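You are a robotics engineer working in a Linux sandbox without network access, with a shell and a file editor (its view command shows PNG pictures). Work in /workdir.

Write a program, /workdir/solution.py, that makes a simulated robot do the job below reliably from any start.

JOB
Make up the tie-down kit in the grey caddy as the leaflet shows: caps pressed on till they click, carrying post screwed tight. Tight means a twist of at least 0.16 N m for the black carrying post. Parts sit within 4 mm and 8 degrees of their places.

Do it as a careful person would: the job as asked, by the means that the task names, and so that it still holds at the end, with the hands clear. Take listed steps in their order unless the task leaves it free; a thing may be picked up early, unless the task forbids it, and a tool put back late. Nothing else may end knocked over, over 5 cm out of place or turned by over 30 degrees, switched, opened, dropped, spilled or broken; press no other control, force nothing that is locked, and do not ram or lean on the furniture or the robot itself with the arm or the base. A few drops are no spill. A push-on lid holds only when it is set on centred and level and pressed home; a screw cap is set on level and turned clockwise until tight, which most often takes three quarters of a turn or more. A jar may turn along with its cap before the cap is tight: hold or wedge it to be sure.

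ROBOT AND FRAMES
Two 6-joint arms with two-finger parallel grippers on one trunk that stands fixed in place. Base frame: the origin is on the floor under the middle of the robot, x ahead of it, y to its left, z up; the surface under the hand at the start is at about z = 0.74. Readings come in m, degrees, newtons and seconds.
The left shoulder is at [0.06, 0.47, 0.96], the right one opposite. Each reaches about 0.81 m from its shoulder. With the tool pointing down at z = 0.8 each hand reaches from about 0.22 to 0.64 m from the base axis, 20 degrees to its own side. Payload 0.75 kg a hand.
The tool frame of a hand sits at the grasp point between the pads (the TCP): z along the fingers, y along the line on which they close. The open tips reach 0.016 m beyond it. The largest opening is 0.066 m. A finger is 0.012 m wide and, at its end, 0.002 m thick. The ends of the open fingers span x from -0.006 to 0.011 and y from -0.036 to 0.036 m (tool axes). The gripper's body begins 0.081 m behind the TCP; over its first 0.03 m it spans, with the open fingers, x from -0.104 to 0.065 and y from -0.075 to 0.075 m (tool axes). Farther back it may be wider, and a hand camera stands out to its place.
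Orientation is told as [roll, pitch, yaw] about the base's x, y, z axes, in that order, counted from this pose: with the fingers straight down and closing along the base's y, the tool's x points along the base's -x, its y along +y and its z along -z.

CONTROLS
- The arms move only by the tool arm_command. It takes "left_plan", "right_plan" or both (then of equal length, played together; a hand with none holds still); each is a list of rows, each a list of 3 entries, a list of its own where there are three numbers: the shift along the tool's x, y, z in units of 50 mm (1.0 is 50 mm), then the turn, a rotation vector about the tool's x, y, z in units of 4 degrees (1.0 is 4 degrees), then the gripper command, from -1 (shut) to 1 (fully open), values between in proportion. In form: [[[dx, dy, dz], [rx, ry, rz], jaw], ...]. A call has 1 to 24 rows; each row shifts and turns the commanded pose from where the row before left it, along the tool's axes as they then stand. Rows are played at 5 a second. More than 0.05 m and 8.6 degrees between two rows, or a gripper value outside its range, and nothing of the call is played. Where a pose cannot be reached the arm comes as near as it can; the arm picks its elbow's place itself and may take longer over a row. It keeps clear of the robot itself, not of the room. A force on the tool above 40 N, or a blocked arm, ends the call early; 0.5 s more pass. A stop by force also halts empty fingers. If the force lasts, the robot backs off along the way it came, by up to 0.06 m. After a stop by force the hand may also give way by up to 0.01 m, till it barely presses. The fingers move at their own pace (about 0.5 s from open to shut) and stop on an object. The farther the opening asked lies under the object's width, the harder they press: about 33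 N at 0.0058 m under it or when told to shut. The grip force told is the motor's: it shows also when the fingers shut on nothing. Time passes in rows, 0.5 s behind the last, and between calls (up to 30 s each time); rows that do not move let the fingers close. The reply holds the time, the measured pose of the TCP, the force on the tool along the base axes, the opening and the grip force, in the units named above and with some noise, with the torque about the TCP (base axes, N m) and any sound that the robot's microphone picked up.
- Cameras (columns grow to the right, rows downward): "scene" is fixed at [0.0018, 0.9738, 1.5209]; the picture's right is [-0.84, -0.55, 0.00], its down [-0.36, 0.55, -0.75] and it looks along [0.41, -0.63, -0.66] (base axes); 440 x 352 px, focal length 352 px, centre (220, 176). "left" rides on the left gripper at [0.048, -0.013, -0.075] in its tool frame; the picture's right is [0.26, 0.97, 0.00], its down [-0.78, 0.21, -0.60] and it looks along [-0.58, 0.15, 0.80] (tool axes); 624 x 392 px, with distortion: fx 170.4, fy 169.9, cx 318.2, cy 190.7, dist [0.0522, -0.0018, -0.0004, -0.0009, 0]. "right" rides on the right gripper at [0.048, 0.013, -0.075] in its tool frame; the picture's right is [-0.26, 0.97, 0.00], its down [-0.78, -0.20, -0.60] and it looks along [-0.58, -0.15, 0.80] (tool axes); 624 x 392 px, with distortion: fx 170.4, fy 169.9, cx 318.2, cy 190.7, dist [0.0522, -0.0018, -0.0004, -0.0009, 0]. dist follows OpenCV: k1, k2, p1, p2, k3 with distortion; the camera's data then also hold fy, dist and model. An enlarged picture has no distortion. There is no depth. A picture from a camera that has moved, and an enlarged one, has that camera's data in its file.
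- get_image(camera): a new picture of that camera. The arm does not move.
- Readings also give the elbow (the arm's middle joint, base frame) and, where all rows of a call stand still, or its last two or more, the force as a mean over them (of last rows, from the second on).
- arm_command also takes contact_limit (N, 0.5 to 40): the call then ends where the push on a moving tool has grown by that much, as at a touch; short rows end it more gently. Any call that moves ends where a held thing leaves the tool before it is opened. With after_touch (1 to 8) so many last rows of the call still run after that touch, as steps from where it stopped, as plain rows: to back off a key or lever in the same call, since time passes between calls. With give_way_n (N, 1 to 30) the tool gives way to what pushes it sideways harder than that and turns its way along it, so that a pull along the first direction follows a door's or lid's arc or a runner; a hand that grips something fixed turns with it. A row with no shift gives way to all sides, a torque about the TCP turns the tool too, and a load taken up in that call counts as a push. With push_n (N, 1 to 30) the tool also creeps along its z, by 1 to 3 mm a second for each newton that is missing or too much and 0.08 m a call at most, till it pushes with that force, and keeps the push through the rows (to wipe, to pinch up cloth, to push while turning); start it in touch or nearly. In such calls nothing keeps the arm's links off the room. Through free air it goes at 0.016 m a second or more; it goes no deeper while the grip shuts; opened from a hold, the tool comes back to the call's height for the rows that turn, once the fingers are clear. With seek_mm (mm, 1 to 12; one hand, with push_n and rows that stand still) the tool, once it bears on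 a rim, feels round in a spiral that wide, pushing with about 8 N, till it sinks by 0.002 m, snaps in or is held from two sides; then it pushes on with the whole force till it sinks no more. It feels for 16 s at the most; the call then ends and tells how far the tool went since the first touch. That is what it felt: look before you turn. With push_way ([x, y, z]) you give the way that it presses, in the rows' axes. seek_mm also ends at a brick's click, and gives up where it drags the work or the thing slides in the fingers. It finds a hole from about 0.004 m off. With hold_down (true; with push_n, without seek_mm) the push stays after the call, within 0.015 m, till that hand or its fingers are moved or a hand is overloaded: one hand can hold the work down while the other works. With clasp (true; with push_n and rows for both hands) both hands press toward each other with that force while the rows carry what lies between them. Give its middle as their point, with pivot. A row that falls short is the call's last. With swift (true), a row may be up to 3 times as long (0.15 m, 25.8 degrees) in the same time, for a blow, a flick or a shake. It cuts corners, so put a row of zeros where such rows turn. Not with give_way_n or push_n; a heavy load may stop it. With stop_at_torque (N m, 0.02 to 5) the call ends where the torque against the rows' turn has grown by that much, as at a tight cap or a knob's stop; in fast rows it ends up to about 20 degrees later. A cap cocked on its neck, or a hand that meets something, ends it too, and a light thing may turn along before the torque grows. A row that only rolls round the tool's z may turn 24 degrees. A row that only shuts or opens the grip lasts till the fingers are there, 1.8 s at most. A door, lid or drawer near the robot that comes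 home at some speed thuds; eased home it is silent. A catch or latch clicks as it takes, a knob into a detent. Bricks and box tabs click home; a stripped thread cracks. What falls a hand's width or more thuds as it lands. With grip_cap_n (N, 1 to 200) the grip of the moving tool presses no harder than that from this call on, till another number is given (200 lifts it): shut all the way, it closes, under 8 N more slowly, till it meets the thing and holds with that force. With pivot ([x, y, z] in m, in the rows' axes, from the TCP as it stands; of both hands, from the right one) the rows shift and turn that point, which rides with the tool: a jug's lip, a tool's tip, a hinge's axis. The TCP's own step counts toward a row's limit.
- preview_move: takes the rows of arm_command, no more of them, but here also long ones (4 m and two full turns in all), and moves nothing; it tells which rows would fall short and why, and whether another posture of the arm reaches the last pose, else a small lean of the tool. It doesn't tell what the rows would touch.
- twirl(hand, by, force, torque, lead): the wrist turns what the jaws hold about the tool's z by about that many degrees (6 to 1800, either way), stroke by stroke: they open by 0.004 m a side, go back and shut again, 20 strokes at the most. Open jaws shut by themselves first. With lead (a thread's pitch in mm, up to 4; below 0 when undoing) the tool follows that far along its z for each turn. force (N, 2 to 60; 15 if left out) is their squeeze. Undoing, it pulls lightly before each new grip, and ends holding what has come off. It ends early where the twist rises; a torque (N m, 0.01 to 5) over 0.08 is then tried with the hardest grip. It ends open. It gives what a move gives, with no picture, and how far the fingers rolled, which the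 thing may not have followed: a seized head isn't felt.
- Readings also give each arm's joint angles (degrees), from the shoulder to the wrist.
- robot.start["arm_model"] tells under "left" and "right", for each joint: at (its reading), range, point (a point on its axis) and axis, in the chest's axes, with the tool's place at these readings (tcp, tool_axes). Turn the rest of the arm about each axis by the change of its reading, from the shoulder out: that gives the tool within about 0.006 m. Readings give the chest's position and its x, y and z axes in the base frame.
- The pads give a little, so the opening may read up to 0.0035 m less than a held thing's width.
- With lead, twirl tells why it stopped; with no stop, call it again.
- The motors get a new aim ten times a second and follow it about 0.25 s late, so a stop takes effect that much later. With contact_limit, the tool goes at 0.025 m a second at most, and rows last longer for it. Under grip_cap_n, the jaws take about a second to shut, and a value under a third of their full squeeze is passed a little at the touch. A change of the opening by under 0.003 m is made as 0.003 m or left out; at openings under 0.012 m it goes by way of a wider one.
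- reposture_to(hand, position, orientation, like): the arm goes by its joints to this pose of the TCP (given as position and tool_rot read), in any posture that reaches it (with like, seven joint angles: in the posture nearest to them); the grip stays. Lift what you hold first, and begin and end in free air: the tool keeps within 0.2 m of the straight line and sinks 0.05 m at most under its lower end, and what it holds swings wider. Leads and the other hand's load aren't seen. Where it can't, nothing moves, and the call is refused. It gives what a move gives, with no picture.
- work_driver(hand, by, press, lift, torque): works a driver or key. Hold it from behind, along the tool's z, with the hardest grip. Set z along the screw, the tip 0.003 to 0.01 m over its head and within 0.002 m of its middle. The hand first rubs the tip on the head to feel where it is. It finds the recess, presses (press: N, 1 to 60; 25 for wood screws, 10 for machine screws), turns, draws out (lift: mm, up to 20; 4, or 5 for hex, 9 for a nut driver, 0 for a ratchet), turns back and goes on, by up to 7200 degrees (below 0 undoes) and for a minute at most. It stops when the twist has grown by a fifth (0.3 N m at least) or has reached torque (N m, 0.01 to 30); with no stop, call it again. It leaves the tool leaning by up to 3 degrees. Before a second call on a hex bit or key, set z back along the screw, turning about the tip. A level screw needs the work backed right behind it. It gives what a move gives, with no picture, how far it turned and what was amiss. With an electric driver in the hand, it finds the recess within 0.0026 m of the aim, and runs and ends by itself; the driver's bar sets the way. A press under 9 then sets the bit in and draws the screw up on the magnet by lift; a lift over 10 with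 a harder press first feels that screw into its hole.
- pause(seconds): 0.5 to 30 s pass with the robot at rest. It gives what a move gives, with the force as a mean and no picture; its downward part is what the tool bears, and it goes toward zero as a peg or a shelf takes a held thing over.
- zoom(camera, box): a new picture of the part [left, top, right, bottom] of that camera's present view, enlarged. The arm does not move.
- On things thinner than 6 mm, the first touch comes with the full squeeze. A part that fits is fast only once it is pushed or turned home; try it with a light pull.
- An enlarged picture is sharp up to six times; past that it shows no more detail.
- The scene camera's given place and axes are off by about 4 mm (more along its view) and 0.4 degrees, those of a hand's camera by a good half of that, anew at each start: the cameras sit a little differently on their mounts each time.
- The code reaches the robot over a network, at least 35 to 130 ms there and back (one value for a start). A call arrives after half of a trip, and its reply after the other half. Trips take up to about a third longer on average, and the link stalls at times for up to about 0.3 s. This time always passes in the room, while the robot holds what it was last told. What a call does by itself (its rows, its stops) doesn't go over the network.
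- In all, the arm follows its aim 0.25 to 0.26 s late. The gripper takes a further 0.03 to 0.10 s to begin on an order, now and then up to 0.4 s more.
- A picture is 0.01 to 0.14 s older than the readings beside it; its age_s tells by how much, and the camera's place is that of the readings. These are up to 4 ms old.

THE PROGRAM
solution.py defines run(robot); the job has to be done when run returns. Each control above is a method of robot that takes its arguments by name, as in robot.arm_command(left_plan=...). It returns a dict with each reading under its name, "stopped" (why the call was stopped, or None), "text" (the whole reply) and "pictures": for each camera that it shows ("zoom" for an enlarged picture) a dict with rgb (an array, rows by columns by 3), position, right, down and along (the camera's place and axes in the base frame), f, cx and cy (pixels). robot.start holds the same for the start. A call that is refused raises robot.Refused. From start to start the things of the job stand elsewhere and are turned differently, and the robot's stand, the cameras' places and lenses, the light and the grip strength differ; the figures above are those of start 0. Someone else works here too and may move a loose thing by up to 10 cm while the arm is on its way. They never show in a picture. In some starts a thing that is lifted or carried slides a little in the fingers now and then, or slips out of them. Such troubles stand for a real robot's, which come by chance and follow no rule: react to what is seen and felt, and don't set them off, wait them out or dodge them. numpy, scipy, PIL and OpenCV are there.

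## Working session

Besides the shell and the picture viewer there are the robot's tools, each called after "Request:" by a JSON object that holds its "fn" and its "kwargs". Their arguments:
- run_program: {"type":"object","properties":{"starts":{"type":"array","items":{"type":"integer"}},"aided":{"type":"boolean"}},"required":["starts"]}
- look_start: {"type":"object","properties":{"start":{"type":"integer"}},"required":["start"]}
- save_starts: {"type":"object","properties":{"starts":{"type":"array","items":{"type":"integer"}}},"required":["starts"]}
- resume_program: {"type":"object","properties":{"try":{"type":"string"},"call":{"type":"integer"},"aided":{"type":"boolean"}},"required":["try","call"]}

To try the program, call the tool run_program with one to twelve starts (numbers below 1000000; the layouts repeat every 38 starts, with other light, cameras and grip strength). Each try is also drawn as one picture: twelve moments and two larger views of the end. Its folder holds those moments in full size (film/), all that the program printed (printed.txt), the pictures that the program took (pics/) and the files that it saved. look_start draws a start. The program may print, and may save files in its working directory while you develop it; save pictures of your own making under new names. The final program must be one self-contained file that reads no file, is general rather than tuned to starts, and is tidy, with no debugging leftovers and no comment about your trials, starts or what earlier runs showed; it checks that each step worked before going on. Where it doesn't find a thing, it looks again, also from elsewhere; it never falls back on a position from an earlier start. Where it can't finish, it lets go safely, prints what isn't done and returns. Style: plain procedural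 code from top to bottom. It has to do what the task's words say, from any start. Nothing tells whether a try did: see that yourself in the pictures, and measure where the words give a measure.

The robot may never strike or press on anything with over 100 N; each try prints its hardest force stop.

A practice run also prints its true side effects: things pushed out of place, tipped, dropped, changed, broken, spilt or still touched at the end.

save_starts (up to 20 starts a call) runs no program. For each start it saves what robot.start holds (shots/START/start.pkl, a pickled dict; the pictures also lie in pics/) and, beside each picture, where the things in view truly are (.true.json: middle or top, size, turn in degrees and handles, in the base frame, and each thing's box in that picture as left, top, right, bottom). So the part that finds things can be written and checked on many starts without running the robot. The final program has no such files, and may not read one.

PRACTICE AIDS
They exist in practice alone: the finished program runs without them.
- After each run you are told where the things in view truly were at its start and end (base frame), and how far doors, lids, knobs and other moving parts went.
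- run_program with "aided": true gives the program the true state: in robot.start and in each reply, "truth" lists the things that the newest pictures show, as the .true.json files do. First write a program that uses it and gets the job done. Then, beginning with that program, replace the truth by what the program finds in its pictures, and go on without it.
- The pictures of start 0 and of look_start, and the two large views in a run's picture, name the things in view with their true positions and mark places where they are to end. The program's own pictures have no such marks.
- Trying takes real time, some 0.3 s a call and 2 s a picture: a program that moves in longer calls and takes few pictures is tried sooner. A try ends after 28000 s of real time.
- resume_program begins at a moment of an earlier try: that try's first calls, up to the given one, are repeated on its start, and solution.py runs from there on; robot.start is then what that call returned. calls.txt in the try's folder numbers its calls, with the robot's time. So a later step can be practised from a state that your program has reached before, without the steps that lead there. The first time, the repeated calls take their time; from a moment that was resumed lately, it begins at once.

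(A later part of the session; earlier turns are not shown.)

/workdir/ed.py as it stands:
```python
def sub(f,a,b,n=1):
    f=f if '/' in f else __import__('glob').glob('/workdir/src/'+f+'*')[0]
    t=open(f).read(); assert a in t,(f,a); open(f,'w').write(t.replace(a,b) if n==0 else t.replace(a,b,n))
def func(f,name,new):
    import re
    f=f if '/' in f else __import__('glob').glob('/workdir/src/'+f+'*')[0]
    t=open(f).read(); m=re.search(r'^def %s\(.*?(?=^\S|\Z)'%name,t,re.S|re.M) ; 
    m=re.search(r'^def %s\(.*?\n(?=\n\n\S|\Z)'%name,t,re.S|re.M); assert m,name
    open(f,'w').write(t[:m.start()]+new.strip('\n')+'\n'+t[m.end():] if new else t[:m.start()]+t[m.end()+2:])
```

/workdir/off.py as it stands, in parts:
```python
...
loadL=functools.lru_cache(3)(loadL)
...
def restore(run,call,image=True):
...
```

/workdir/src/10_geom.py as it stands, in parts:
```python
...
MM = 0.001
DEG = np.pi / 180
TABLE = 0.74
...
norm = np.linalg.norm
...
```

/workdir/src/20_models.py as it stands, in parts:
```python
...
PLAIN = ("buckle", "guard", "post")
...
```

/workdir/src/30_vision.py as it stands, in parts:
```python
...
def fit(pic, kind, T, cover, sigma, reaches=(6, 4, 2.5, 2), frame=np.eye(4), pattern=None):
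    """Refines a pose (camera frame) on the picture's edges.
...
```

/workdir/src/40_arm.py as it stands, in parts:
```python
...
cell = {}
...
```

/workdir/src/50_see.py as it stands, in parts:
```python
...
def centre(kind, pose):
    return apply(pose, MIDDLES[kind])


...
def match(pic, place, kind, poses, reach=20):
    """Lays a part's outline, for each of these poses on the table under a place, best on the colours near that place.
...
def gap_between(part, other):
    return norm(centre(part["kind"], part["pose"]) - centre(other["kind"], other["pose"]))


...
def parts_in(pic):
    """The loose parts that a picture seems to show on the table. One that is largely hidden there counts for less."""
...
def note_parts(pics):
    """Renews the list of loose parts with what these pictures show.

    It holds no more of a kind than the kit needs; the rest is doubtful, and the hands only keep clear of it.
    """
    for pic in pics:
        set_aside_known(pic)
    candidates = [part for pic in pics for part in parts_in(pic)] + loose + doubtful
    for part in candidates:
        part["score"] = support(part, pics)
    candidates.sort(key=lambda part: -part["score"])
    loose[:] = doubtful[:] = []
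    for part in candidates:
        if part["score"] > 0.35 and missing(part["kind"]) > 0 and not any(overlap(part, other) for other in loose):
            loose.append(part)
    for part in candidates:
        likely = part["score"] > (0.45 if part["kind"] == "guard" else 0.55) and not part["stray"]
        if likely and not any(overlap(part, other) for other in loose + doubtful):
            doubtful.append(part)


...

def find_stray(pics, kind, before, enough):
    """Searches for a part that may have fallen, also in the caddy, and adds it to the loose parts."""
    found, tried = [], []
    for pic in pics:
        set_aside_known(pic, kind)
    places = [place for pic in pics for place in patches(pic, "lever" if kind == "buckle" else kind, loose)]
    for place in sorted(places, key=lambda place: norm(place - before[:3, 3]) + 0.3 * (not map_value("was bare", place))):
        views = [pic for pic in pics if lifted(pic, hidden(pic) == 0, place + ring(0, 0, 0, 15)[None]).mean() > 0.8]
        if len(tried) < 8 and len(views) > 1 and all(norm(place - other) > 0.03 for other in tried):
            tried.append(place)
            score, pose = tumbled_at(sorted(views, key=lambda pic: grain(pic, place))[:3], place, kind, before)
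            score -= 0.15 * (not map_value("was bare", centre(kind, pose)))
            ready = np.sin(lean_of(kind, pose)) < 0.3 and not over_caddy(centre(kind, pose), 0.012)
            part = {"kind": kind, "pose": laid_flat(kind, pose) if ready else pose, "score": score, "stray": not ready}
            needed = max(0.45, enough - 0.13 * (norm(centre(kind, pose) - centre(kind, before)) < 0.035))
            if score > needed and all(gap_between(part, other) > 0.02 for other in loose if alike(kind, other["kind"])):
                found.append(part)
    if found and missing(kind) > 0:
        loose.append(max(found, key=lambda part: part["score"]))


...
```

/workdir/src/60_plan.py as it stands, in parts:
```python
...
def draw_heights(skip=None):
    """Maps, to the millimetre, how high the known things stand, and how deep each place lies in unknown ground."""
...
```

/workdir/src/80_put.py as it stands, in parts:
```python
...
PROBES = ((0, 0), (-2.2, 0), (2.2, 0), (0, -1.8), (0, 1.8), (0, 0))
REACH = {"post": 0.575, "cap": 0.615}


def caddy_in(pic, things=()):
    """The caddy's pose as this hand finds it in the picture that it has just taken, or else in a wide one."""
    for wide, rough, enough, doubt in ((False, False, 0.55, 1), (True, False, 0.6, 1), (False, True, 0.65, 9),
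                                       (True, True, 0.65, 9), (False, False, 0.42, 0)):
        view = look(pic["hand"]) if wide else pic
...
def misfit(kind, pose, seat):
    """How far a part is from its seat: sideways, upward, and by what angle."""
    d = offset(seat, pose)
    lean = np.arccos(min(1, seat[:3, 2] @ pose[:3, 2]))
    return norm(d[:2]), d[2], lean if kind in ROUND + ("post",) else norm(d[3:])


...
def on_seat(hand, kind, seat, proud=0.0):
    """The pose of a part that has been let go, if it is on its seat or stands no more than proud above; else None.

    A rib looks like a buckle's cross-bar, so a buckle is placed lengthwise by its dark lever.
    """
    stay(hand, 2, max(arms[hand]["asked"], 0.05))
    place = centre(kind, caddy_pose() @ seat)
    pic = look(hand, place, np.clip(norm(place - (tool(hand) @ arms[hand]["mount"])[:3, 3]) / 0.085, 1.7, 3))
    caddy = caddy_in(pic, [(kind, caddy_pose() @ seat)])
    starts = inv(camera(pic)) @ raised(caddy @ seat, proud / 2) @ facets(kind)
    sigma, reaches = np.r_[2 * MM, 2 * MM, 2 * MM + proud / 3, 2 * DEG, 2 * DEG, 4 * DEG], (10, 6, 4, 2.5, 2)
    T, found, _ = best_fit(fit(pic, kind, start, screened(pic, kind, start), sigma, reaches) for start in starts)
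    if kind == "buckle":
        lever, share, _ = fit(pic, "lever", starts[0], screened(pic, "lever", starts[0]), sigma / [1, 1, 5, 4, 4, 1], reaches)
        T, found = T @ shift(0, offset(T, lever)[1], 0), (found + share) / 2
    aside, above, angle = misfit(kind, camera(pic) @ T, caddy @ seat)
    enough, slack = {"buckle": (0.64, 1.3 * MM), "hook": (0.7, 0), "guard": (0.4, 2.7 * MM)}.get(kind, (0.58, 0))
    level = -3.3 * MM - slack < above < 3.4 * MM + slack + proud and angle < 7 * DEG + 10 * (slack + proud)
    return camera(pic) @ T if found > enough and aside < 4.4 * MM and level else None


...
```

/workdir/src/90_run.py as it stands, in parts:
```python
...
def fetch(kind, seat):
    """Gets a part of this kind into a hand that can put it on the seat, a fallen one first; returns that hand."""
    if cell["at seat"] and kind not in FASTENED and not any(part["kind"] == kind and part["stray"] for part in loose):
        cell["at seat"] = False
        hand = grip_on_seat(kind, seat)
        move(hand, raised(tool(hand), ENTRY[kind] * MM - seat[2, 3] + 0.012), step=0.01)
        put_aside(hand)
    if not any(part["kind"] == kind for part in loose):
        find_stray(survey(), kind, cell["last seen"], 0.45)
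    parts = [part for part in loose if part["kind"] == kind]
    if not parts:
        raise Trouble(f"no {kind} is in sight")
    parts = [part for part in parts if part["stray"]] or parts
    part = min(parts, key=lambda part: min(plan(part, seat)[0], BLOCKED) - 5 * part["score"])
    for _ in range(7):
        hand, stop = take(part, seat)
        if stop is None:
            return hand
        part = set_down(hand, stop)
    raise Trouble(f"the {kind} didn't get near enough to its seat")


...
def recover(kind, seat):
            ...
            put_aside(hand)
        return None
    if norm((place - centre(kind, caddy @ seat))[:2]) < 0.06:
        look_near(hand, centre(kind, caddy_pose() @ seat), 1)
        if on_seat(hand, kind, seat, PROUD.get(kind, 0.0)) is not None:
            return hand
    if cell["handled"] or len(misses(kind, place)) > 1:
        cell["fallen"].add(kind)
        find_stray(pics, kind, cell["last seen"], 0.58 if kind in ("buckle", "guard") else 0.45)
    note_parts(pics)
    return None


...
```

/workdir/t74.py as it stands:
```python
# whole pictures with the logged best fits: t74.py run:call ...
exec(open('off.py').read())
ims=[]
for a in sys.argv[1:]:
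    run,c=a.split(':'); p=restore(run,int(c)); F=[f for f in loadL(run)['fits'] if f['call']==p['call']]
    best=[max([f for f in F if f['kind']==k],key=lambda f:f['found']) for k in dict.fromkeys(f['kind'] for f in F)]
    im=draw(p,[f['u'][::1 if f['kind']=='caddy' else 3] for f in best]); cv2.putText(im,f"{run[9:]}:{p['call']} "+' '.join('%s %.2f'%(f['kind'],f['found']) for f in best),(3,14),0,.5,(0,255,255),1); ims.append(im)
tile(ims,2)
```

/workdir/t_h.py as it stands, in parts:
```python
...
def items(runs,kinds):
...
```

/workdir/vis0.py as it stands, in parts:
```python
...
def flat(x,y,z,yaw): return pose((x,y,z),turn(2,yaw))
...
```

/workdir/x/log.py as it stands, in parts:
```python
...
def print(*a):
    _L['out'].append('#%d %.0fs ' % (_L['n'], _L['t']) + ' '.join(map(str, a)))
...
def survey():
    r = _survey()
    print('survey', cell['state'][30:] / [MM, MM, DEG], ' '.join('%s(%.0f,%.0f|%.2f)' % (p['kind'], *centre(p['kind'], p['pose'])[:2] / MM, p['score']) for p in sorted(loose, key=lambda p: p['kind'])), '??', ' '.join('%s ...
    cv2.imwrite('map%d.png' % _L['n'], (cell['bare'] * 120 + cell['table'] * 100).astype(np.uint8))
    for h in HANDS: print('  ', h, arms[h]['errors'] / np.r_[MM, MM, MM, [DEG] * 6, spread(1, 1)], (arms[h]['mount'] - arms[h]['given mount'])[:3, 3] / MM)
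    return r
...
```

View /workdir/v/a.png

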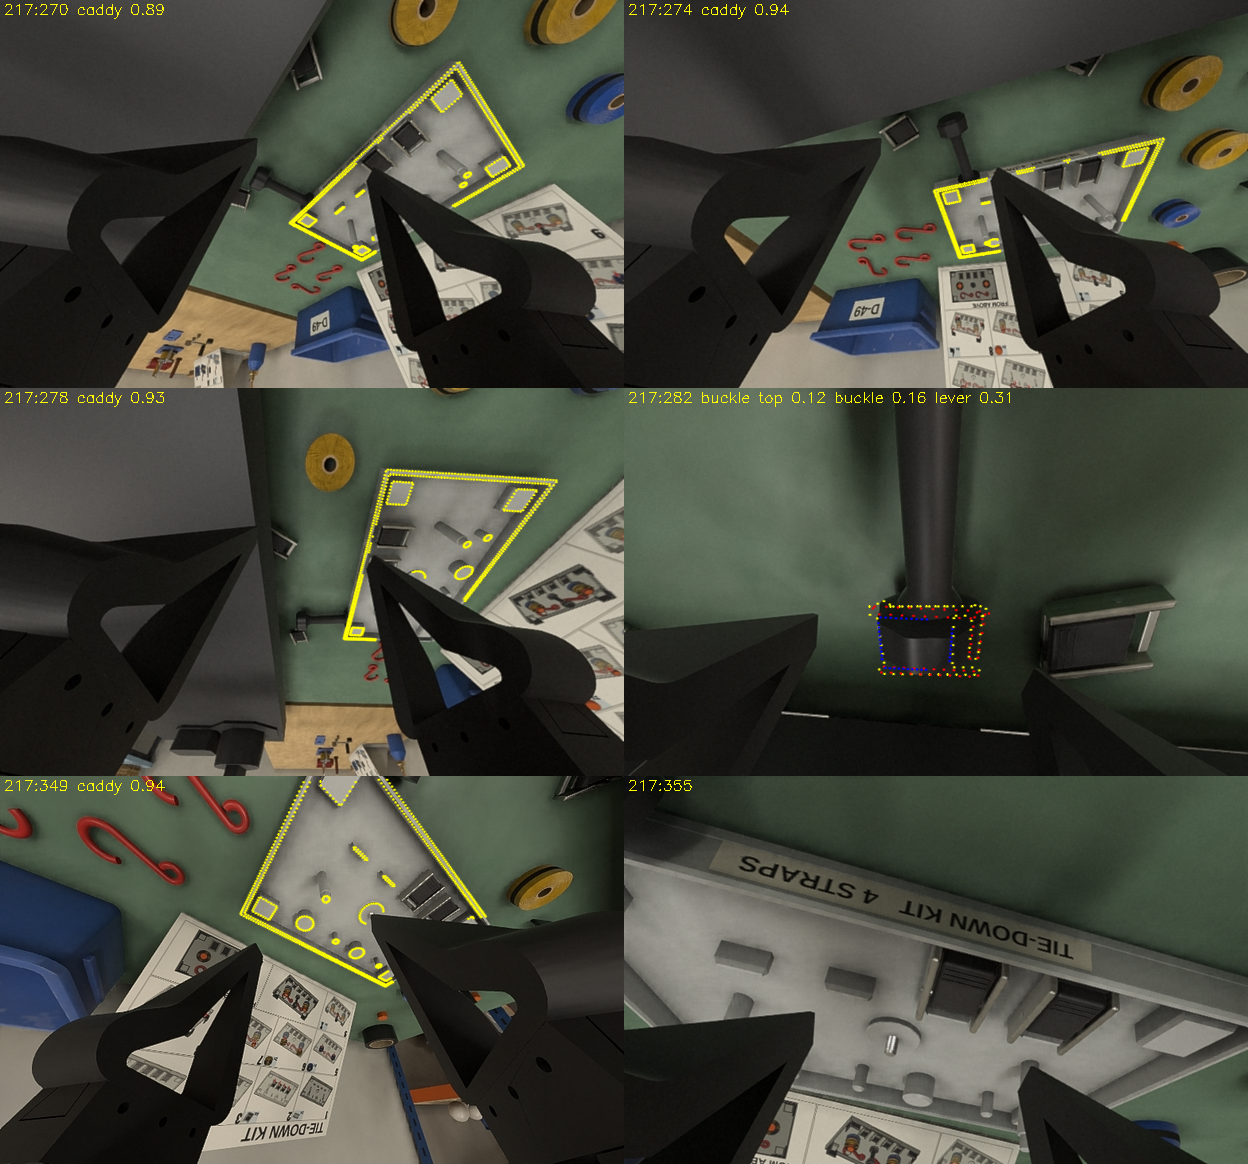

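```bash
cd /workdir; ls runs | tr '\n' ' ' | cut -c1-1500; echo; cat > t91.py <<'EOF'
exec(open('/workdir/off.py').read())
import glob,os,re
rows=[]
for d in sorted(glob.glob('runs/0[23][0-9]_*')):
    run=os.path.basename(d)
    if not os.path.exists(d+'/L.pkl') or run[:3]<'028': continue
    L=loadL(run)
    if 'pics' not in L: continue
    for l in L['out']:
        m=re.match(r'#(\d+) \d+s\s+stray\? (\w+) (-?[\d.]+) \[(.*?)\] lean (\d+) (in|out) (.*)',l)
        if not m or float(m[3])<0.45: continue
        c=int(m[1]); P=L['pics'].get(c) or L['pics'][max(k for k in L['pics'] if k<=c)]
        pos=np.array([float(x) for x in m[4].split()])*MM
        last=P.get('last')
        if last is None: continue
        dist=norm((centre(m[2],last)-pos)[:2])/MM
        rows.append((m[2],dist,float(m[3]),int(m[5]),m[6],'T' if len(m[7])>4 else '-',run[:3]+':'+run[9:],c,P['by'][0]))
for k in ('buckle','guard','hook','blue','yellow','cap','post'):
    print(k)
    for r in sorted([r for r in rows if r[0]==k],key=lambda r:r[1]):
        if r[1]>45: print('  d%3.0f s%.2f lean%3d %-3s %s %s #%d %s'%r[1:])
    print('  near:',sum(r[0]==k and r[1]<=45 for r in rows))
EOF
(ulimit -v 3000000; timeout 550 python3 t91.py)
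```

```text
002_start1 004_start0 005_start0 006_start0 007_start0 008_start0 009_start0 009_start27 010_start0 010_start21 010_start5 011_start0 011_start14 012_start0 012_start14 012_start3 012_start7 013_start0 013_start21 013_start7 014_start0 014_start7 015_start0 016_start0 017_start0 018_start0 018_start12 018_start15 018_start21 018_start25 018_start29 019_start14 019_start15 019_start3 019_start7 020_start14 020_start3 021_start0 021_start1 021_start12 021_start17 021_start21 021_start25 021_start29 021_start37 022_start25 022_start3 023_start10 023_start11 023_start13 023_start16 023_start2 023_start39 023_start4 023_start5 023_start6 023_start75 023_start8 023_start9 024_start4 025_start45 025_start52 025_start53 025_start56 025_start57 025_start58 025_start60 025_start61 025_start62 025_start64 026_start101 026_start113 026_start45 026_start52 026_start64 026_start77 026_start88 026_start90 026_start91 026_start97 027_start4 027_start5 028_start103 028_start104 028_start105 028_start106 028_start107 028_start108 028_start109 028_start80 028_start93 028_start97 029_start103 030_start105 030_start107 030_start108 030_start114 030_start117 030_start148 030_start149 030_start150 030_start80 030_start93 031_start105 031_start108 031_start153 031_start156 031_start164 031_start173 031_start177 031_start179 031_start183 031_start93 032_start93 033_start105 034_start192 034_start195 034_start196 034_start197 034_start198 034_start199 034_start200 034_start201 034_start203 034_start20

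buckle
  d 46 s0.79 lean 15 out T 031:93 #282 fit_in
  d 66 s0.46 lean 90 in  T 034:198 #463 fit_in
  d 68 s0.49 lean 90 in  T 034:198 #316 fit_in
  d 69 s0.48 lean 90 in  T 034:198 #379 fit_in
  d 71 s0.45 lean 90 in  T 034:198 #358 fit_in
  d 72 s0.48 lean 90 in  T 034:198 #253 fit_in
  d 72 s0.49 lean 90 in  T 034:198 #442 fit_in
  d 76 s0.49 lean 90 in  T 034:198 #526 fit_in
  d 82 s0.57 lean179 out - 036:217 #309 fit_in
  d 84 s0.71 lean  1 out T 030:148 #264 fit_in
  d 86 s0.54 lean  1 out T 036:217 #278 fit_in
  d 93 s0.56 lean 90 out - 036:218 #262 fit_in
  d 93 s0.71 lean  1 out T 031:105 #218 fit_in
  d 94 s0.68 lean120 out - 036:217 #328 fit_in
  d108 s0.51 lean 30 out - 036:221 #201 fit_in
  d138 s0.58 lean 75 out - 030:148 #411 survey
  d151 s0.63 lean120 in  - 036:217 #309 fit_in
  d153 s0.53 lean  1 out - 028:103 #359 survey
  d163 s0.46 lean 45 in  - 034:198 #253 fit_in
  d166 s0.45 lean 45 in  - 034:198 #400 fit_in
  d170 s0.57 lean 45 in  - 034:198 #442 fit_in
  d171 s0.54 lean 45 in  - 034:198 #547 fit_in
  d210 s0.46 lean 45 in  - 034:198 #442 fit_in
  d220 s0.55 lean 90 out - 034:199 #273 fit_in
  d224 s0.74 lean 75 in  T 036:217 #349 fit_in
  d249 s0.46 lean 75 out - 030:148 #411 survey
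  d265 s0.53 lean 30 in  - 034:205 #403 fit_in
  d273 s0.65 lean 45 in  - 034:205 #379 fit_in
  d292 s0.52 lean  1 out - 035:211 #360 fit_in
  d329 s0.45 lean105 in  - 031:93 #282 fit_in
  d567 s0.61 lean 15 out - 028:80 #297 fit_in
  d584 s0.52 lean 30 out - 028:80 #240 fit_in
  d586 s0.55 lean 30 out - 028:80 #324 fit_in
  near: 27
guard
  d 46 s0.53 lean 90 out T 031:183 #853 fit_in
  d 47 s0.50 lean 90 out T 031:183 #853 fit_in
  d 52 s0.45 lean  1 out - 030:105 #1487 survey
  d 57 s0.46 lean  1 out - 030:105 #1590 survey
  d 66 s0.46 lean  1 out - 030:105 #911 survey
  d 95 s0.46 lean 90 out - 030:108 #1121 survey
  d 95 s0.45 lean  1 out - 030:105 #1155 survey
  d111 s0.76 lean  1 out T 028:93 #2251 fit_in
  d188 s0.54 lean 60 out - 030:108 #913 survey
  d219 s0.51 lean 75 out - 030:108 #913 survey
  d255 s0.51 lean 75 out - 030:108 #1017 survey
  d262 s0.54 lean 60 in  T 035:214 #906 survey
  d264 s0.61 lean 60 in  T 035:214 #906 survey
  d506 s0.55 lean 90 out T 035:214 #1900 survey
  near: 43
hook
  d 46 s0.82 lean 15 out T 034:199 #439 fit_in
  d 48 s0.58 lean  1 out T 028:109 #437 fit_in
  d 49 s0.58 lean  1 out T 028:109 #411 fit_in
  d 62 s0.82 lean  1 out T 035:208 #423 fit_in
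  d 62 s0.71 lean  1 out T 036:215 #297 fit_in
  d 72 s0.62 lean  1 out T 030:93 #518 fit_in
  d 94 s0.83 lean  1 out T 028:108 #313 fit_in
  d 97 s0.63 lean  1 out T 031:156 #395 fit_in
  near: 33
blue
  near: 2
yellow
  near: 2
cap
  d 69 s0.83 lean  1 out - 034:196 #721 fit_in
  d 75 s0.82 lean  1 out - 035:214 #623 fit_in
  near: 0
post
  near: 40
```

```bash
cd /workdir; cat > e1.py <<'EOF'
from ed import *
sub('50','''def find_stray(pics, kind, before, enough):
    """Searches for a part that may have fallen, also in the caddy, and adds it to the loose parts."""
''','''def find_stray(pics, kind, before, wary):
    """Searches for a part that may have fallen, also in the caddy, and adds it to the loose parts.

    A wary search asks for the better a match the farther that is from the pose before.
    """
''')
sub('50','''            needed = max(0.45, enough - 0.13 * (norm(centre(kind, pose) - centre(kind, before)) < 0.035))
''','''            needed = 0.45 + 4 * wary * max(0, gap_between(part, dict(part, pose=before)) - (0.12 if ready else 0.03))
''')
sub('90','''find_stray(survey(), kind, cell["last seen"], 0.45)''','''find_stray(survey(), kind, cell["last seen"], False)''')
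sub('90','''find_stray(pics, kind, cell["last seen"], 0.58 if kind in ("buckle", "guard") else 0.45)''','''find_stray(pics, kind, cell["last seen"], kind in ("buckle", "guard"))''')
EOF
PYTHONPATH=. python3 e1.py; sed -n '/^def set_aside_known/,/^def misses/p' src/50_see.py; cat > t92.py <<'EOF'
exec(open('/workdir/off.py').read())
run='036_start217'
pics=[restore(run,c) for c in (270,274,278)]
show=lambda L:' '.join('%s(%.0f,%.0f|%.2f)'%(p['kind'],*centre(p['kind'],p['pose'])[:2]/MM,p['score']) for p in L if p['kind'] in PLAIN)
print(show(loose),'??',show(doubtful))
draw_heights()
cell['misses']=[{'kind':'buckle','pose':flat(.24,.088,TABLE,0)}]
find_stray(pics,'buckle',flat(.24,.088,TABLE,0),True)
print(show(loose),'??',show(doubtful))
note_parts(pics)
print(show(loose),'??',show(doubtful))
for p in pics: print(show(parts_in(p)))
EOF
(ulimit -v 3000000; timeout 550 python3 t92.py)
```

```text
def set_aside_known(pic, stray=None):
    """Marks what the robot and the caddy hide as no evidence. The kind of a stray may lie in the caddy or on its like."""
    things = in_caddy(caddy_pose())
    if stray:
        things = [(kind, pose) for kind, pose in things if alike(kind, stray)] + [("fittings", caddy_pose())] * (stray in PLAIN)
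    things += [("caddy", caddy_pose())] * (not stray)
    plate, cover = behind_plate(pic), hidden(pic, things)
    if pic["load"]:
        cover |= grown(colours(pic)[pic["load"]["kind"]].astype(np.uint8), 2)
    pic.update(clear=(cover == 0) & ~plate, plate=plate, shared=0.4 * bool(stray))


def alike(kind, other):
    return kind == other or kind in PLAIN and other in PLAIN


def match(pic, place, kind, poses, reach=20):
    """Lays a part's outline, for each of these poses on the table under a place, best on the colours near that place.

    Returns the scores, and for each pose the line of sight on which the place would then lie.
    """
    C = camera(pic)
    ahead = (place - C[:3, 3]) / norm(place - C[:3, 3])
    V = C @ nudge(np.r_[0, 0, 0, Rotation.align_vectors([C[:3, :3].T @ ahead], [[0, 0, 1]])[0].as_rotvec()])
    narrow = {"f": norm(place - C[:3, 3]) / (1.5 * MM), "cx": 45, "cy": 45}
    points = apply(V, rays(narrow, all_pixels(90 + 2 * reach, 90 + 2 * reach) - reach))
    kind = "lever" if kind == "buckle" and over_caddy(place, 0.02) else kind
    own = lifted(pic, np.where(pic["plate"], 0.4, colours(pic)[kind] * np.maximum(pic["clear"], pic["shared"])), points)
    beside = lifted(pic, colours(pic)[kind] & pic["clear"], points)
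    if kind in PLAIN and not over_caddy(place, 0.02):
        beside = lifted(pic, ~colours(pic)["mat"] & pic["clear"], points)
        own = np.maximum(own, 0.8 * lifted(pic, colours(pic)["sheen"] & pic["clear"], points))
    if kind == "buckle":
        own = own - 0.4 * lifted(pic, colours(pic)["black"] & pic["clear"], points)
    scores, sights = [], []
    for pose in poses:
        body = paint(narrow, np.zeros((90, 90), np.uint8), SOLIDS[kind], inv(V) @ shift(*place[:2], TABLE) @ pose)
        rim = grown(body, 4) - grown(body, 1)
        fits = (cv2.matchTemplate(own, body / np.float32(body.sum() + 1e-6), cv2.TM_CCORR)
                - cv2.matchTemplate(beside, rim / np.float32(rim.sum() + 1e-6), cv2.TM_CCORR))
        scores.append(fits.max())
        sights.append(np.unravel_index(fits.argmax(), fits.shape)[::-1])
    return np.array(scores), rays(narrow, np.array(sights) - reach + 44.5) @ V[:3, :3].T


def recognise(pic, place, kinds, poses=None, reach=20):
    """The best score, kind and pose for what lies near a place of the table."""
    lens, found = camera(pic)[:3, 3], []
    for kind in kinds:
        scores, sights = match(pic, place, kind, poses or lying(kind), reach)
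        best = scores.argmax()
        x, y, _ = lens + sights[best] * (place[2] - lens[2]) / sights[best, 2]
        found.append((scores[best], kind, shift(x, y, TABLE) @ (poses or lying(kind))[best]))
    return max(found, key=lambda result: result[0])


def recheck(pic, part, reach):
    """Matches a part again as it lies; returns the score and the pose."""
    place = centre(part["kind"], part["pose"])
    return recognise(pic, place, [part["kind"]], [shift(*-place[:2], -TABLE) @ part["pose"]], reach)[::2]


def grain(pic, place):
    """The size of a pixel at a place."""
    sight = place - camera(pic)[:3, 3]
    depth = max(sight @ camera(pic)[:3, 2], 0.01)
    return depth / pic["f"] * np.sqrt(depth / norm(sight))


def patches(pic, kind, known):
    """The places on the table of patches in a kind's colour that the known parts don't explain."""
    rest = colours(pic)[kind] & pic["clear"] & (hidden(pic, [(part["kind"], part["pose"]) for part in known]) == 0)
    rest = cv2.morphologyEx(rest.astype(np.uint8), cv2.MORPH_OPEN, np.ones((2, 2), np.uint8))
    found = [(stats[4], on_table(pic, middle, 0.012)) for stats, middle in zip(*cv2.connectedComponentsWithStats(rest)[2:])]
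    return [place for area, place in found[1:]
            if 2e-4 < area * grain(pic, place) ** 2 < 8e-3 and grain(pic, place) < 0.003 and map_value("table", place)]


def gap_between(part, other):
    return norm(centre(part["kind"], part["pose"]) - centre(other["kind"], other["pose"]))


def in_sight(pic, part):
    return lifted(pic, pic["clear"], apply(part["pose"], POINTS[part["kind"]])[None]).mean() > 0.85


def in_plate(part):
    """Whether a part would reach into the plate, so that it can't be there."""
    x, y, z = apply(part["pose"], POINTS[part["kind"]]).T
    return ((x < LIP - 6 * MM) & (np.abs(y) < PLATE - 0.04) & (z > TABLE + 0.038)).any()


def parts_in(pic):
    """The loose parts that a picture seems to show on the table. One that is largely hidden there counts for less."""
    found = []
    for kinds in (["hook"], ["blue"], ["yellow"], ["cap"], PLAIN, PLAIN):
        for place in patches(pic, kinds[0], found):
            score, kind, pose = recognise(pic, place, kinds)
            part = {"kind": kind, "pose": pose, "score": score, "stray": False}
            if score > 0.5 and not in_plate(part) and all(gap_between(part, other) > 0.02 for other in found):
                found.append(dict(part, score=score if in_sight(pic, part) else 0.75 * score))
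    return found


def misses(kind, place):
guard(218,604|0.80) buckle(216,-86|0.77) guard(431,467|0.76) guard(265,371|0.74) guard(364,439|0.70) post(262,-8|0.54) ?? 
guard(218,604|0.80) buckle(216,-86|0.77) guard(431,467|0.76) guard(265,371|0.74) guard(364,439|0.70) post(262,-8|0.54) buckle(181,150|0.54) ?? 
guard(218,604|0.80) guard(431,467|0.76) guard(265,371|0.74) guard(364,439|0.70) buckle(238,-15|0.58) buckle(216,-86|0.57) ?? 
buckle(182,151|0.47) post(265,-5|0.47) post(224,-40|0.40)
buckle(238,-15|0.65) buckle(218,-84|0.62) post(259,-8|0.50)
buckle(179,146|0.48) post(261,-6|0.51) buckle(216,-72|0.57)
```

```bash
cd /workdir; cat > e1.py <<'EOF'
from ed import *
sub('50','''    candidates.sort(key=lambda part: -part["score"])
''','''    known = [id(part) for part in loose]
    candidates.sort(key=lambda part: -part["score"] - 0.08 * (id(part) in known))
''')
EOF
PYTHONPATH=. python3 e1.py; (ulimit -v 3000000; timeout 550 python3 t92.py | head -3); rm -f v/a.png; (ulimit -v 3000000; timeout 550 python3 t74.py 036_start215:519 036_start215:540 036_start215:413 036_start216:638 036_start216:661 036_start216:699); python3 - <<'EOF'
import re
for r,lo,hi in (('215',405,440),('215',505,600),('216',625,780)):
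  for l in open('runs/036_start%s/out.txt'%r):
    m=re.match(r'#(\d+)',l)
    if m and lo<=int(m.group(1))<hi : print(r,l.rstrip()[:170])
EOF
```

```text
guard(218,604|0.80) buckle(216,-86|0.77) guard(431,467|0.76) guard(265,371|0.74) guard(364,439|0.70) post(262,-8|0.54) ?? 
guard(218,604|0.80) buckle(216,-86|0.77) guard(431,467|0.76) guard(265,371|0.74) guard(364,439|0.70) post(262,-8|0.54) buckle(181,150|0.54) ?? 
guard(218,604|0.80) guard(431,467|0.76) guard(265,371|0.74) guard(364,439|0.70) buckle(216,-86|0.57) post(262,-8|0.54) buckle(181,150|0.54) ?? 
215 #409 651s hook: 0.9 mm aside, 1.1 mm above, 1.1 degrees off its seat
215 #413 655s    let go: found 0.69 1.7 mm aside, 2.4 mm above, 2.8 degrees
215 #413 655s the hook doesn't sit on its seat
215 #434 674s    let go: found 0.78 0.5 mm aside, 0.3 mm above, 0.9 degrees
215 #436 675s    let go: found 0.78 0.5 mm aside, 0.3 mm above, 0.9 degrees
215 #436 675s   plan blue [564.4 282.7 752.4]  cost 0.0 left w54 tilt 1 stop None
215 #506 778s    held moved [ 2.  -0.   5.3 -0.1  0.4  0.1] [0.18, 0.34, 0.29, 0.41, 0.68, 0.2]
215 #515 789s blue: 1.2 mm aside, 0.4 mm above, 0.5 degrees off its seat
215 #519 794s    let go: found 0.60 1.4 mm aside, 1.4 mm above, 9.6 degrees
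215 #519 794s the blue doesn't sit on its seat
215 #540 813s    let go: found 0.58 0.6 mm aside, 3.3 mm above, 10.8 degrees
215 #540 813s   stray? blue 0.71 [438.7 -48.6 760.4] lean 1 in [([0.443, -0.042, 0.76], -49.0, 0)]
215 #540 813s   plan blue [438.7 -48.6 760.4] STRAY cost 0.7 right w57 tilt 10 stop [ 415.8 -204.1]
215 #546 828s   plan blue [438.7 -48.6 760.4] STRAY cost 0.7 right w57 tilt 10 stop [ 415.8 -204.1]
215 #561 850s   plan blue [ 416.  -204.   752.4]  cost 0.2 right w54 tilt 10 stop None
215 #565 853s   plan blue [ 416.3 -204.4  752.4]  cost 0.2 right w54 tilt 10 stop None
215 #583 877s blue: 1.5 mm aside, 1.7 mm above, 0.3 degrees off its seat
215 #587 882s    let go: found 0.69 0.9 mm aside, 0.5 mm above, 0.2 degrees
215 #587 882s   plan yellow [376.6 411.9 752.4]  cost 0.0 left w54 tilt 1 stop None
215 #593 892s   plan yellow [377.  411.3 752.4]  cost 0.0 left w54 tilt 1 stop None
216 #638 953s guard: 2.6 mm aside, 16.5 mm above, 0.9 degrees off its seat
216 #650 965s guard: 2.0 mm aside, 16.5 mm above, 0.4 degrees off its seat
216 #661 976s    held moved [ 0.7  0.3  0.2  0.7  4.7 -0.1] [0.43, 0.79, 0.77, 0.58, 0.81, 0.41, 0.8, 0.75, 0.62]
216 #661 976s guard: 8.2 mm aside, 14.9 mm above, 5.2 degrees off its seat
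216 #671 986s guard: 7.9 mm aside, 16.7 mm above, 1.9 degrees off its seat
216 #685 998s guard: 8.9 mm aside, 16.4 mm above, 2.9 degrees off its seat
216 #699 1010s guard: 10.4 mm aside, 17.6 mm above, 4.4 degrees off its seat
216 #700 1011s the guard didn't go onto its seat
216 #723 1046s   plan guard [284.  -40.  762.5]  cost 0.8 left w4 tilt 1 stop None
216 #727 1050s   plan guard [282.9 -38.9 762.5]  cost 0.8 left w4 tilt 1 stop None
216 #741 1070s guard: 0.4 mm aside, 2.3 mm above, 1.5 degrees off its seat
216 #745 1076s    let go: found 0.65 0.2 mm aside, -2.2 mm above, 1.1 degrees
216 #745 1076s   plan guard [280.1 589.  762.5]  cost 0.1 left w4 tilt 1 stop None
216 #750 1088s   plan guard [278.7 588.8 762.5]  cost 0.1 left w4 tilt 1 stop None
216 #766 1109s guard: 5.6 mm aside, 18.0 mm above, 1.1 degrees off its seat
216 #778 1120s guard: 1.0 mm aside, 2.4 mm above, 1.5 degrees off its seat
```

View /workdir/v/a.png

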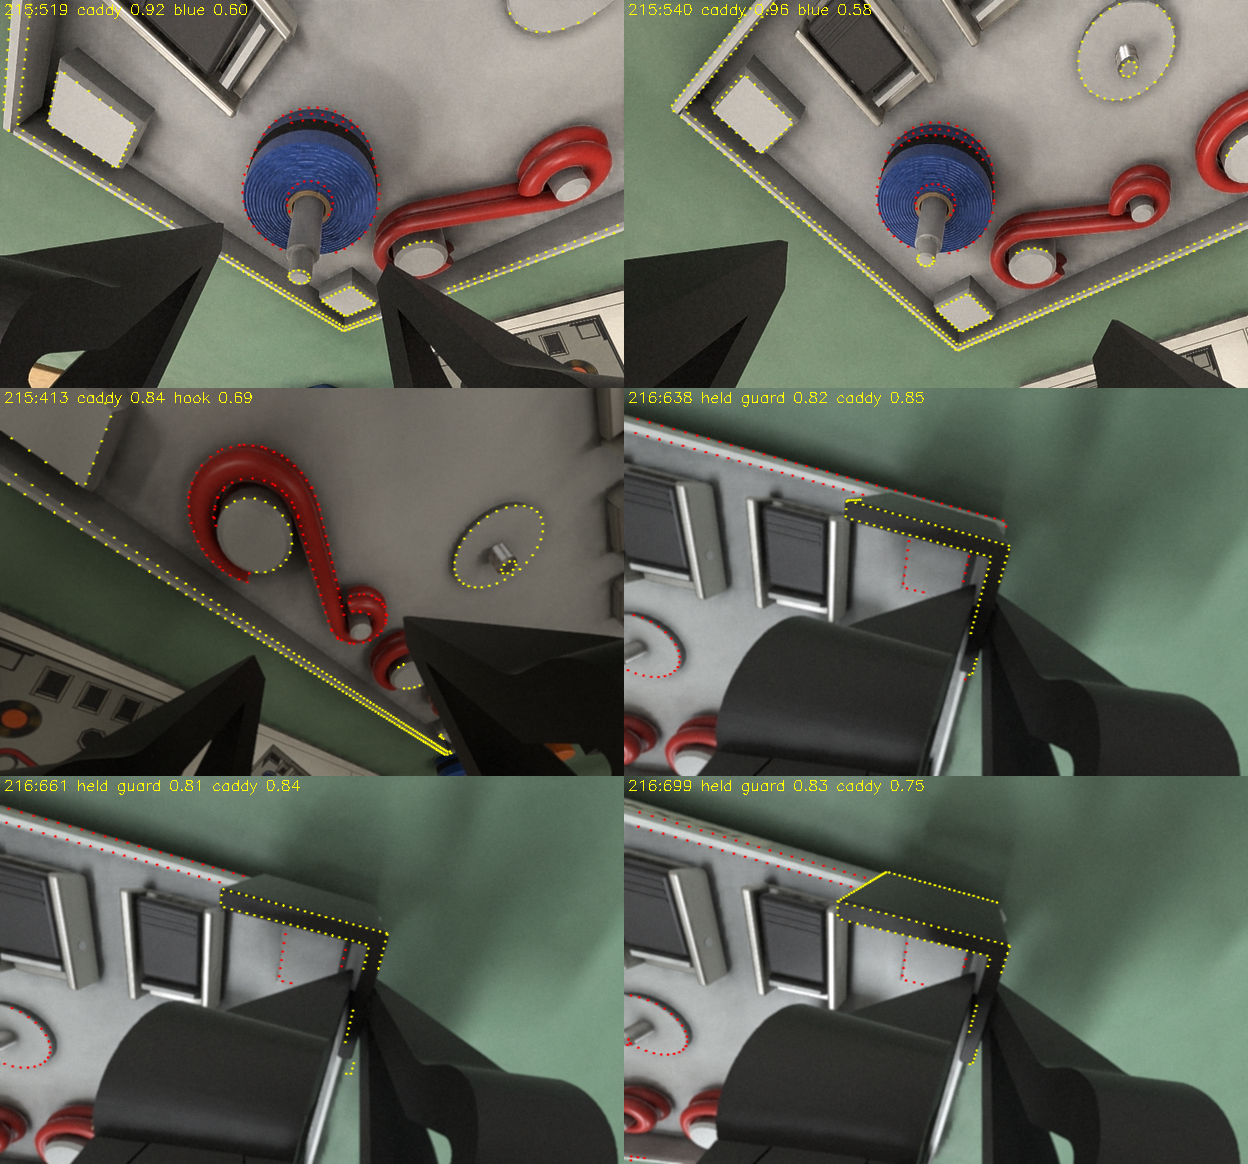

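```bash
cd /workdir; cat > t93.py <<'EOF'
exec(open('/workdir/off.py').read())
import glob,os
np.set_printoptions(precision=2,suppress=True,linewidth=200)
R={}
for d in sorted(glob.glob('runs/03[456]_*')):
    run=os.path.basename(d); L=loadL(run)
    for f in L['fits']:
        if f['by']!='<genexpr>' or f['kind'] not in ('blue','yellow'): continue
        P=L['pics'].get(f['call'])
        if not P or 'on_seat' not in P['by']: continue
        p=restore(run,f['call']); cover=cv2.imdecode(f['cover'],0)
        out=[]
        for s in (2,0.5):
            sg=f['sigma'].copy(); sg[3:5]=s*DEG
            T,found,_=fit(p,f['kind'],f['T0'],cover,sg,*f['args'])
            a,z,an=misfit(f['kind'],T,f['T0']); out+= [found,a/MM,z/MM,an/DEG]
        R.setdefault(f['kind'],[]).append(out)
        if out[0]<.63 or out[4]<.63 or out[3]>4 or abs(out[6])>2.5: print(run,f['call'],f['kind'],np.array(out))
for k,v in R.items(): print(k,len(v),'\n',np.percentile(v,[0,5,50,95,100],axis=0))
EOF
(ulimit -v 3000000; timeout 550 python3 t93.py)
```

```text
034_start192 595 yellow [0.6  0.63 0.78 0.76 0.59 0.55 0.8  0.17]
035_start198 536 yellow [0.63 0.14 0.92 0.94 0.63 0.35 0.79 0.15]
036_start209 544 blue [0.63 0.79 0.46 0.16 0.63 0.78 0.42 0.09]
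036_start215 519 blue [0.6  1.39 1.39 9.61 0.63 0.74 0.66 0.14]
036_start215 540 blue [ 0.58  0.65  3.32 10.78  0.6   1.01  0.56  0.11]
blue 60 
 [[ 0.58  0.14 -0.32  0.02  0.6   0.1  -0.    0.02]
 [ 0.64  0.39 -0.19  0.08  0.64  0.43  0.29  0.04]
 [ 0.79  0.9   0.38  0.67  0.78  0.8   0.52  0.15]
 [ 0.93  1.66  0.82  3.47  0.92  1.21  0.74  0.38]
 [ 1.    1.94  3.32 10.78  0.99  1.42  0.82  0.78]]
yellow 58 
 [[ 0.6   0.05 -0.38  0.04  0.59  0.05 -0.33  0.03]
 [ 0.65  0.17 -0.2   0.14  0.64  0.28 -0.12  0.06]
 [ 0.86  0.77  0.44  0.56  0.84  0.79  0.41  0.23]
 [ 0.93  1.22  0.93  1.14  0.92  1.17  0.89  0.54]
 [ 0.97  1.25  1.05  1.31  0.97  1.23  0.92  0.71]]
```

```bash
cd /workdir; cat > e1.py <<'EOF'
from ed import *
sub('80','''    sigma, reaches = np.r_[2 * MM, 2 * MM, 2 * MM + proud / 3, 2 * DEG, 2 * DEG, 4 * DEG], (10, 6, 4, 2.5, 2)
''','''    enough, slack, tilt = SEAT_CHECKS[kind]
    sigma, reaches = np.r_[2 * MM, 2 * MM, 2 * MM + proud / 3, tilt, tilt, 4 * DEG], (10, 6, 4, 2.5, 2)
''')
sub('80','''    enough, slack = {"buckle": (0.64, 1.3 * MM), "hook": (0.7, 0), "guard": (0.4, 2.7 * MM)}.get(kind, (0.58, 0))
''','')
sub('80','''REACH = {"post": 0.575, "cap": 0.615}
''','''REACH = {"post": 0.575, "cap": 0.615}

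# For a part on its seat: the share of its edges that must show, how unsure its height is, and how it may lean.
SEAT_CHECKS = {"buckle": (0.64, 1.3 * MM, 2 * DEG), "hook": (0.68, 0, 2 * DEG), "blue": (0.53, 0, 0.5 * DEG),
               "yellow": (0.53, 0, 0.5 * DEG), "cap": (0.58, 0, 2 * DEG), "guard": (0.4, 2.7 * MM, 2 * DEG),
               "post": (0.58, 0, 2 * DEG)}
''')
EOF
PYTHONPATH=. python3 e1.py; cat src/10_geom.py src/20_models.py
```

```text
"""Make up the tie-down kit in the grey caddy, in the order of the leaflet.

Lengths are metres and angles radians; a pose is a 4 x 4 matrix. The hand
cameras are matched against edge models of the caddy and of the parts. That
corrects the arms' readings, and it shows where a held part is over its seat.
"""
from contextlib import suppress
from functools import cache

import cv2
import numpy as np
from scipy.spatial.transform import Rotation

MM = 0.001
DEG = np.pi / 180
TABLE = 0.74
OPEN = 0.066
HANDS = ("left", "right")
SIDE = {"left": 1, "right": -1}
inv = np.linalg.inv
norm = np.linalg.norm


# ---------------------------------------------------------------- poses

def shift(x, y, z):
    T = np.eye(4)
    T[:3, 3] = x, y, z
    return T


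def spin(axis, angle):
    """A turn about the x (0), y (1) or z (2) axis; an array of angles gives an array of poses."""
    T = np.tile(np.eye(4), np.shape(angle) + (1, 1))
    i, j = (axis + 1) % 3, (axis + 2) % 3
    T[..., i, i] = T[..., j, j] = np.cos(angle)
    T[..., j, i] = np.sin(angle)
    T[..., i, j] = -np.sin(angle)
    return T


def flat(x, y, z, yaw):
    return shift(x, y, z) @ spin(2, yaw)


def raised(T, height):
    return shift(0, 0, height) @ T


def nudge(d):
    """The pose of a shift and a rotation vector."""
    T = shift(*d[:3])
    T[:3, :3] = cv2.Rodrigues(np.array(d[3:], float))[0]
    return T


def offset(A, B):
    """The shift and the rotation vector that lead from pose A to pose B, in A's axes."""
    D = inv(A) @ B
    return np.r_[D[:3, 3], Rotation.from_matrix(D[:3, :3]).as_rotvec()]


def adjoint(T):
    """Carries a small motion given in the frame T over into the frame that T is given in."""
    A = np.zeros((6, 6))
    A[:3, :3] = A[3:, 3:] = T[:3, :3]
    A[:3, 3:] = np.cross(T[:3, 3], T[:3, :3].T).T
    return A


def apply(T, points):
    return points @ T[:3, :3].T + T[:3, 3]


def placed(poses, points):
    return points @ np.swapaxes(poses[..., :3, :3], -1, -2) + poses[..., None, :3, 3]


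def apart(A, B):
    return norm(A[:2, 3] - B[:2, 3])


def wrap(angle):
    return (angle + np.pi) % (2 * np.pi) - np.pi


def spread(mm, degrees):
    """Six standard deviations, of a shift and of a turn."""
    return np.r_[np.ones(3) * mm * MM, np.ones(3) * degrees * DEG]


DOWN = spin(1, np.pi)

# ---------------------------------------------------------------- shapes (drawn in mm)

def ring(x, y, z, r, n=32, phase=0.0):
    a = np.arange(n) * 2 * np.pi / n + phase
    return np.stack([x + r * np.cos(a), y + r * np.sin(a), np.full(n, z)], 1) * MM


def rect(x, y, z, half_x, half_y):
    return np.array([[x + i * half_x, y + j * half_y, z] for i, j in ((-1, -1), (1, -1), (1, 1), (-1, 1))]) * MM


def prism(top, foot=0.0):
    return np.vstack([top, top * [1, 1, 0] + [0, 0, foot * MM]])


def lathe(profile, n=40, phase=0.0):
    return np.vstack([ring(0, 0, z, r, n, phase) for z, r in profile])


def marks(step, on_top=(), round_side=(), strokes=()):
    """Points on edges, their directions and the way they face; the pattern's own tone lies to their left.

    Loops are closed and face up or outward; a stroke is given by its two ends and the way it faces.
    """
    strokes = [np.array(stroke) * MM for stroke in strokes]
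    for n, loop in enumerate([*on_top, *round_side]):
        strokes += [(a, b, [0, 0, 1] if n < len(on_top) else (a + b) * [1, 1, 0]) for a, b in zip(loop, np.roll(loop, -1, 0))]
    found = []
    for a, b, facing in strokes:
        count = max(1, round(norm(b - a) / (step * MM)))
        found += [(a + (b - a) * (i + 0.5) / count, (b - a) / norm(b - a), facing / norm(facing)) for i in range(count)]
    return np.array(found).reshape(-1, 3, 3).transpose(1, 0, 2)


def hook_solids():
    """A wire that runs round the small eye, along the bar and round the big loop."""
    eye = np.linspace(343 * DEG, np.pi / 2 - BAR_ANGLE, 14)
    loop = np.linspace(-np.pi / 2 - BAR_ANGLE, 117 * DEG, 16)
    around = np.arange(12) * np.pi / 6
    cuts = []
    for x, r, angles, sign in ((-34, 10, eye, 1), (25.5, 18, loop, -1)):
        for a in angles:
            reach = r + sign * 3.9 * np.cos(around)
            cuts.append(np.stack([x + reach * np.cos(a), reach * np.sin(a), 4 + 3.9 * np.sin(around)], 1) * MM)
    return [np.vstack(pair) for pair in zip(cuts, cuts[1:])]


def guard_strokes(held):
    """A held guard shows all its edges. Else a side looks dark only from well in front, and then its foot is the outline."""
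    foot, up = np.array([(21, 21, 0), (-21, 21, 0), (-21, 17, 0), (17, 17, 0), (17, -21, 0), (21, -21, 0)]), [0, 0, 44.6]
    strokes = []
    for a, b in zip(foot, np.roll(foot, -1, 0)):
        outward = np.cross(b - a, [0, 0, 1]) / norm(b - a)
        top, side = ([0, 0, 1], outward + [0, 0, 0.12]) if held else ([0, 0, 0.45] - outward, outward - [0, 0, 0.06])
        strokes += [(a + up, b + up, top), (a, b, side)]
        if held and norm(b - a) > 10:
            strokes.append((a + up, a, side) if a.min() < 0 else (b, b + up, side))
    return strokes


def finger_solids(gap):
    """Both fingers in the tool frame: first the two tips, then their roots."""
    cuts = [(15.5, -1, 9, 0, 1.2), (-27, -15.8, 17.8, 4, 19.4), (-42, -22, 27, 5, 27), (-68, -17, 24, 5, 27)]
    return [np.array([(x, side * (gap / MM / 2 + y), z) for z, x0, x1, y0, y1 in piece
                      for x in (x0, x1) for y in (y0, y1)]) * MM
            for piece in (cuts[:2], cuts[1:]) for side in (-1, 1)]


BAR_ANGLE = np.arcsin(28 / 59.5)
FLOOR = 8
CORNERS = ((1, 1), (-1, 1), (-1, -1), (1, -1))
RIBS = (-78, -26, 26, 78)
POST_LENGTH = 102
RIM = 25.4
RIBS_AND_PEGS = ([rect(x, -47, 22, 10.6, 1.2) for x in RIBS]
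                 + [ring(x - 33.9, 62, 28, 4.6, 12) for x in (-54, 54)]
                 + [ring(x + 25.5, 62, 27.4, 12.4, 24) for x in (-54, 54)])
CADDY_TOPS = (RIBS_AND_PEGS + [rect(136 * i, 76 * j, 22.5, 12.6, 12.6) for i, j in CORNERS]
              + [ring(x, 0, 69.2, 3.7, 12) for x in (-95, 95)] + [ring(0, 0, 12, 17.8), ring(0, 0, 24.4, 3, 8)])
SPINDLES = [ring(x, 0, 59, 5.7, 12) for x in (-95, 95)]
CADDY_WALLS = [rect(158 * i, 0, RIM, 2, 100) for i in (-1, 1)] + [rect(0, 98 * j, RIM, 160, 2) for j in (-1, 1)]
GUARD_TOPS = rect(0, 18.7, 45, 20.5, 1.8), rect(18.7, 0, 45, 1.8, 20.5)
COIL = [lathe([(0, 26.6), (0.5, 27), (24.3, 27), (24.8, 26.6)])]
SOLIDS = {
    "caddy": [prism(top) for top in CADDY_TOPS + SPINDLES + CADDY_WALLS + [rect(0, 0, FLOOR, 160, 100)]],
    "fittings": [prism(top, FLOOR) for top in CADDY_TOPS + SPINDLES],
    "buckle": [prism(rect(0, 0, 14, 17, 23))],
    "buckle top": [prism(rect(x, 0, 13.9, 1.8, 22.8), 13) for x in (-15.1, 15.1)]
    + [prism(rect(0, 20.4, 6.5, 13.5, 2.1), 6), prism(rect(0, -4.9, 12.5, 13.5, 15.5), 7), prism(rect(0, -19, 3, 13.5, 2.5), 2.5)],
    "lever": [prism(rect(0, -4.9, 12.5, 12.3, 15.5), 5)],
    "hook": hook_solids(),
    "blue": COIL,
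    "yellow": COIL,
    "cap": [lathe([(0, 15), (14.5, 15)])],
    "guard": [np.vstack([prism(rect(0, 19, 44.3, 21, 2)), GUARD_TOPS[0]]), np.vstack([prism(rect(19, 0, 44.3, 2, 21)), GUARD_TOPS[1]])],
    "guard top": [prism(top, 44.6) for top in GUARD_TOPS],
    "post": [lathe([(0, 17.6), (5.2, 17.6)]), lathe([(5, 8.2), (75, 8)], 20), lathe([(75, 8), (81.5, 12.3)], 20),
             lathe([(81, 15), (83, 19.8), (98, 19.8), (POST_LENGTH, 15.8)], 8, np.pi / 8)],
}

POINTS = {kind: np.vstack(solids) for kind, solids in SOLIDS.items()}
MIDDLES = {kind: (points.min(0) + points.max(0)) / 2 for kind, points in POINTS.items()}

# What is matched against pictures: the outline of some solids, and marked edges.
PATTERNS = {kind: (solids, marks(1)) for kind, solids in SOLIDS.items()}
PATTERNS["caddy"] = [], marks(3.5, CADDY_TOPS + [rect(0, 0, RIM, 160.2, 100.2), rect(0, 0, RIM, 155.9, 95.9)[::-1]])
PATTERNS["buckle"] = [], marks(1.5, [rect(x, 0, 13.7, 1.7, 22.8) for x in (-15.1, 15.1)] + [rect(0, 20.4, 6.5, 12, 2.1)])
PATTERNS["lever"] = [], marks(0.7, strokes=[
    ((13, -19, 13.7), (13, 1, 13.7), (0, 0, 1)), ((-13, 1, 13.7), (-13, -19, 13.7), (0, 0, 1)),
    ((10, 10.4, 12.5), (-10, 10.4, 12.5), (0, -1, 0.4)), ((-10, -20.3, 5.5), (10, -20.3, 5.5), (0, -1, 0.3)),
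    ((-10, -20, 12.5), (10, -20, 12.5), (0, 1, 0.2)), ((10, 10.4, 5.5), (-10, 10.4, 5.5), (0, 1, 0.1))])
PATTERNS["guard"] = [], marks(0.6, strokes=guard_strokes(held=False))
PATTERNS["held guard"] = [], marks(0.6, strokes=guard_strokes(held=True))
PATTERNS["finger"] = finger_solids(OPEN)[:2], marks(1)
PATTERNS["blue"] = PATTERNS["yellow"] = COIL, marks(
    1.2, [ring(0, 0, 25, 9.1, 64)[::-1]], [ring(0, 0, 17.2, 27.2, 64)[::-1], ring(0, 0, 9.8, 27.2, 64)])
CADDY_POINTS = PATTERNS["caddy"][1][0]

# How each kind may lie on the table (the first is the way it goes in), and the turns that leave it the same.
LYING_POST = shift(-POST_LENGTH / 2 * MM, 0, 18 * MM) @ spin(1, np.pi / 2)
RESTS = {kind: [np.eye(4)] for kind in SOLIDS}
RESTS["post"].append(LYING_POST)
ROUND = ("blue", "yellow", "cap")
PLAIN = ("buckle", "guard", "post")
FLIPS = {kind: shift(0, 0, 2 * MIDDLES[kind][2]) @ spin(1, np.pi) for kind in ("buckle", "hook", "cap")}
TIPPING = {"buckle": 55, "hook": 65, "blue": 48, "yellow": 48, "cap": 45, "guard": 14, "post": 12}

# The leaflet's steps: each part and its place in the caddy's frame.
SEATS = ([("buckle", flat(x * MM, -62 * MM, FLOOR * MM, 0)) for x in RIBS]
         + [("hook", flat(x * MM, 62 * MM, (FLOOR + z) * MM, 0)) for z in (0, 8) for x in (-54, 54)]
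         + [(kind, flat(x * MM, 0, (FLOOR + z) * MM, 0))
            for kind, z in (("blue", 0), ("yellow", 25), ("cap", 50)) for x in (-95, 95)]
         + [("guard", flat(133.6 * i * MM, 73.6 * j * MM, FLOOR * MM, n * np.pi / 2))
            for n, (i, j) in enumerate(CORNERS)]
         + [("post", flat(0, 0, 14.5 * MM, 0))])
```

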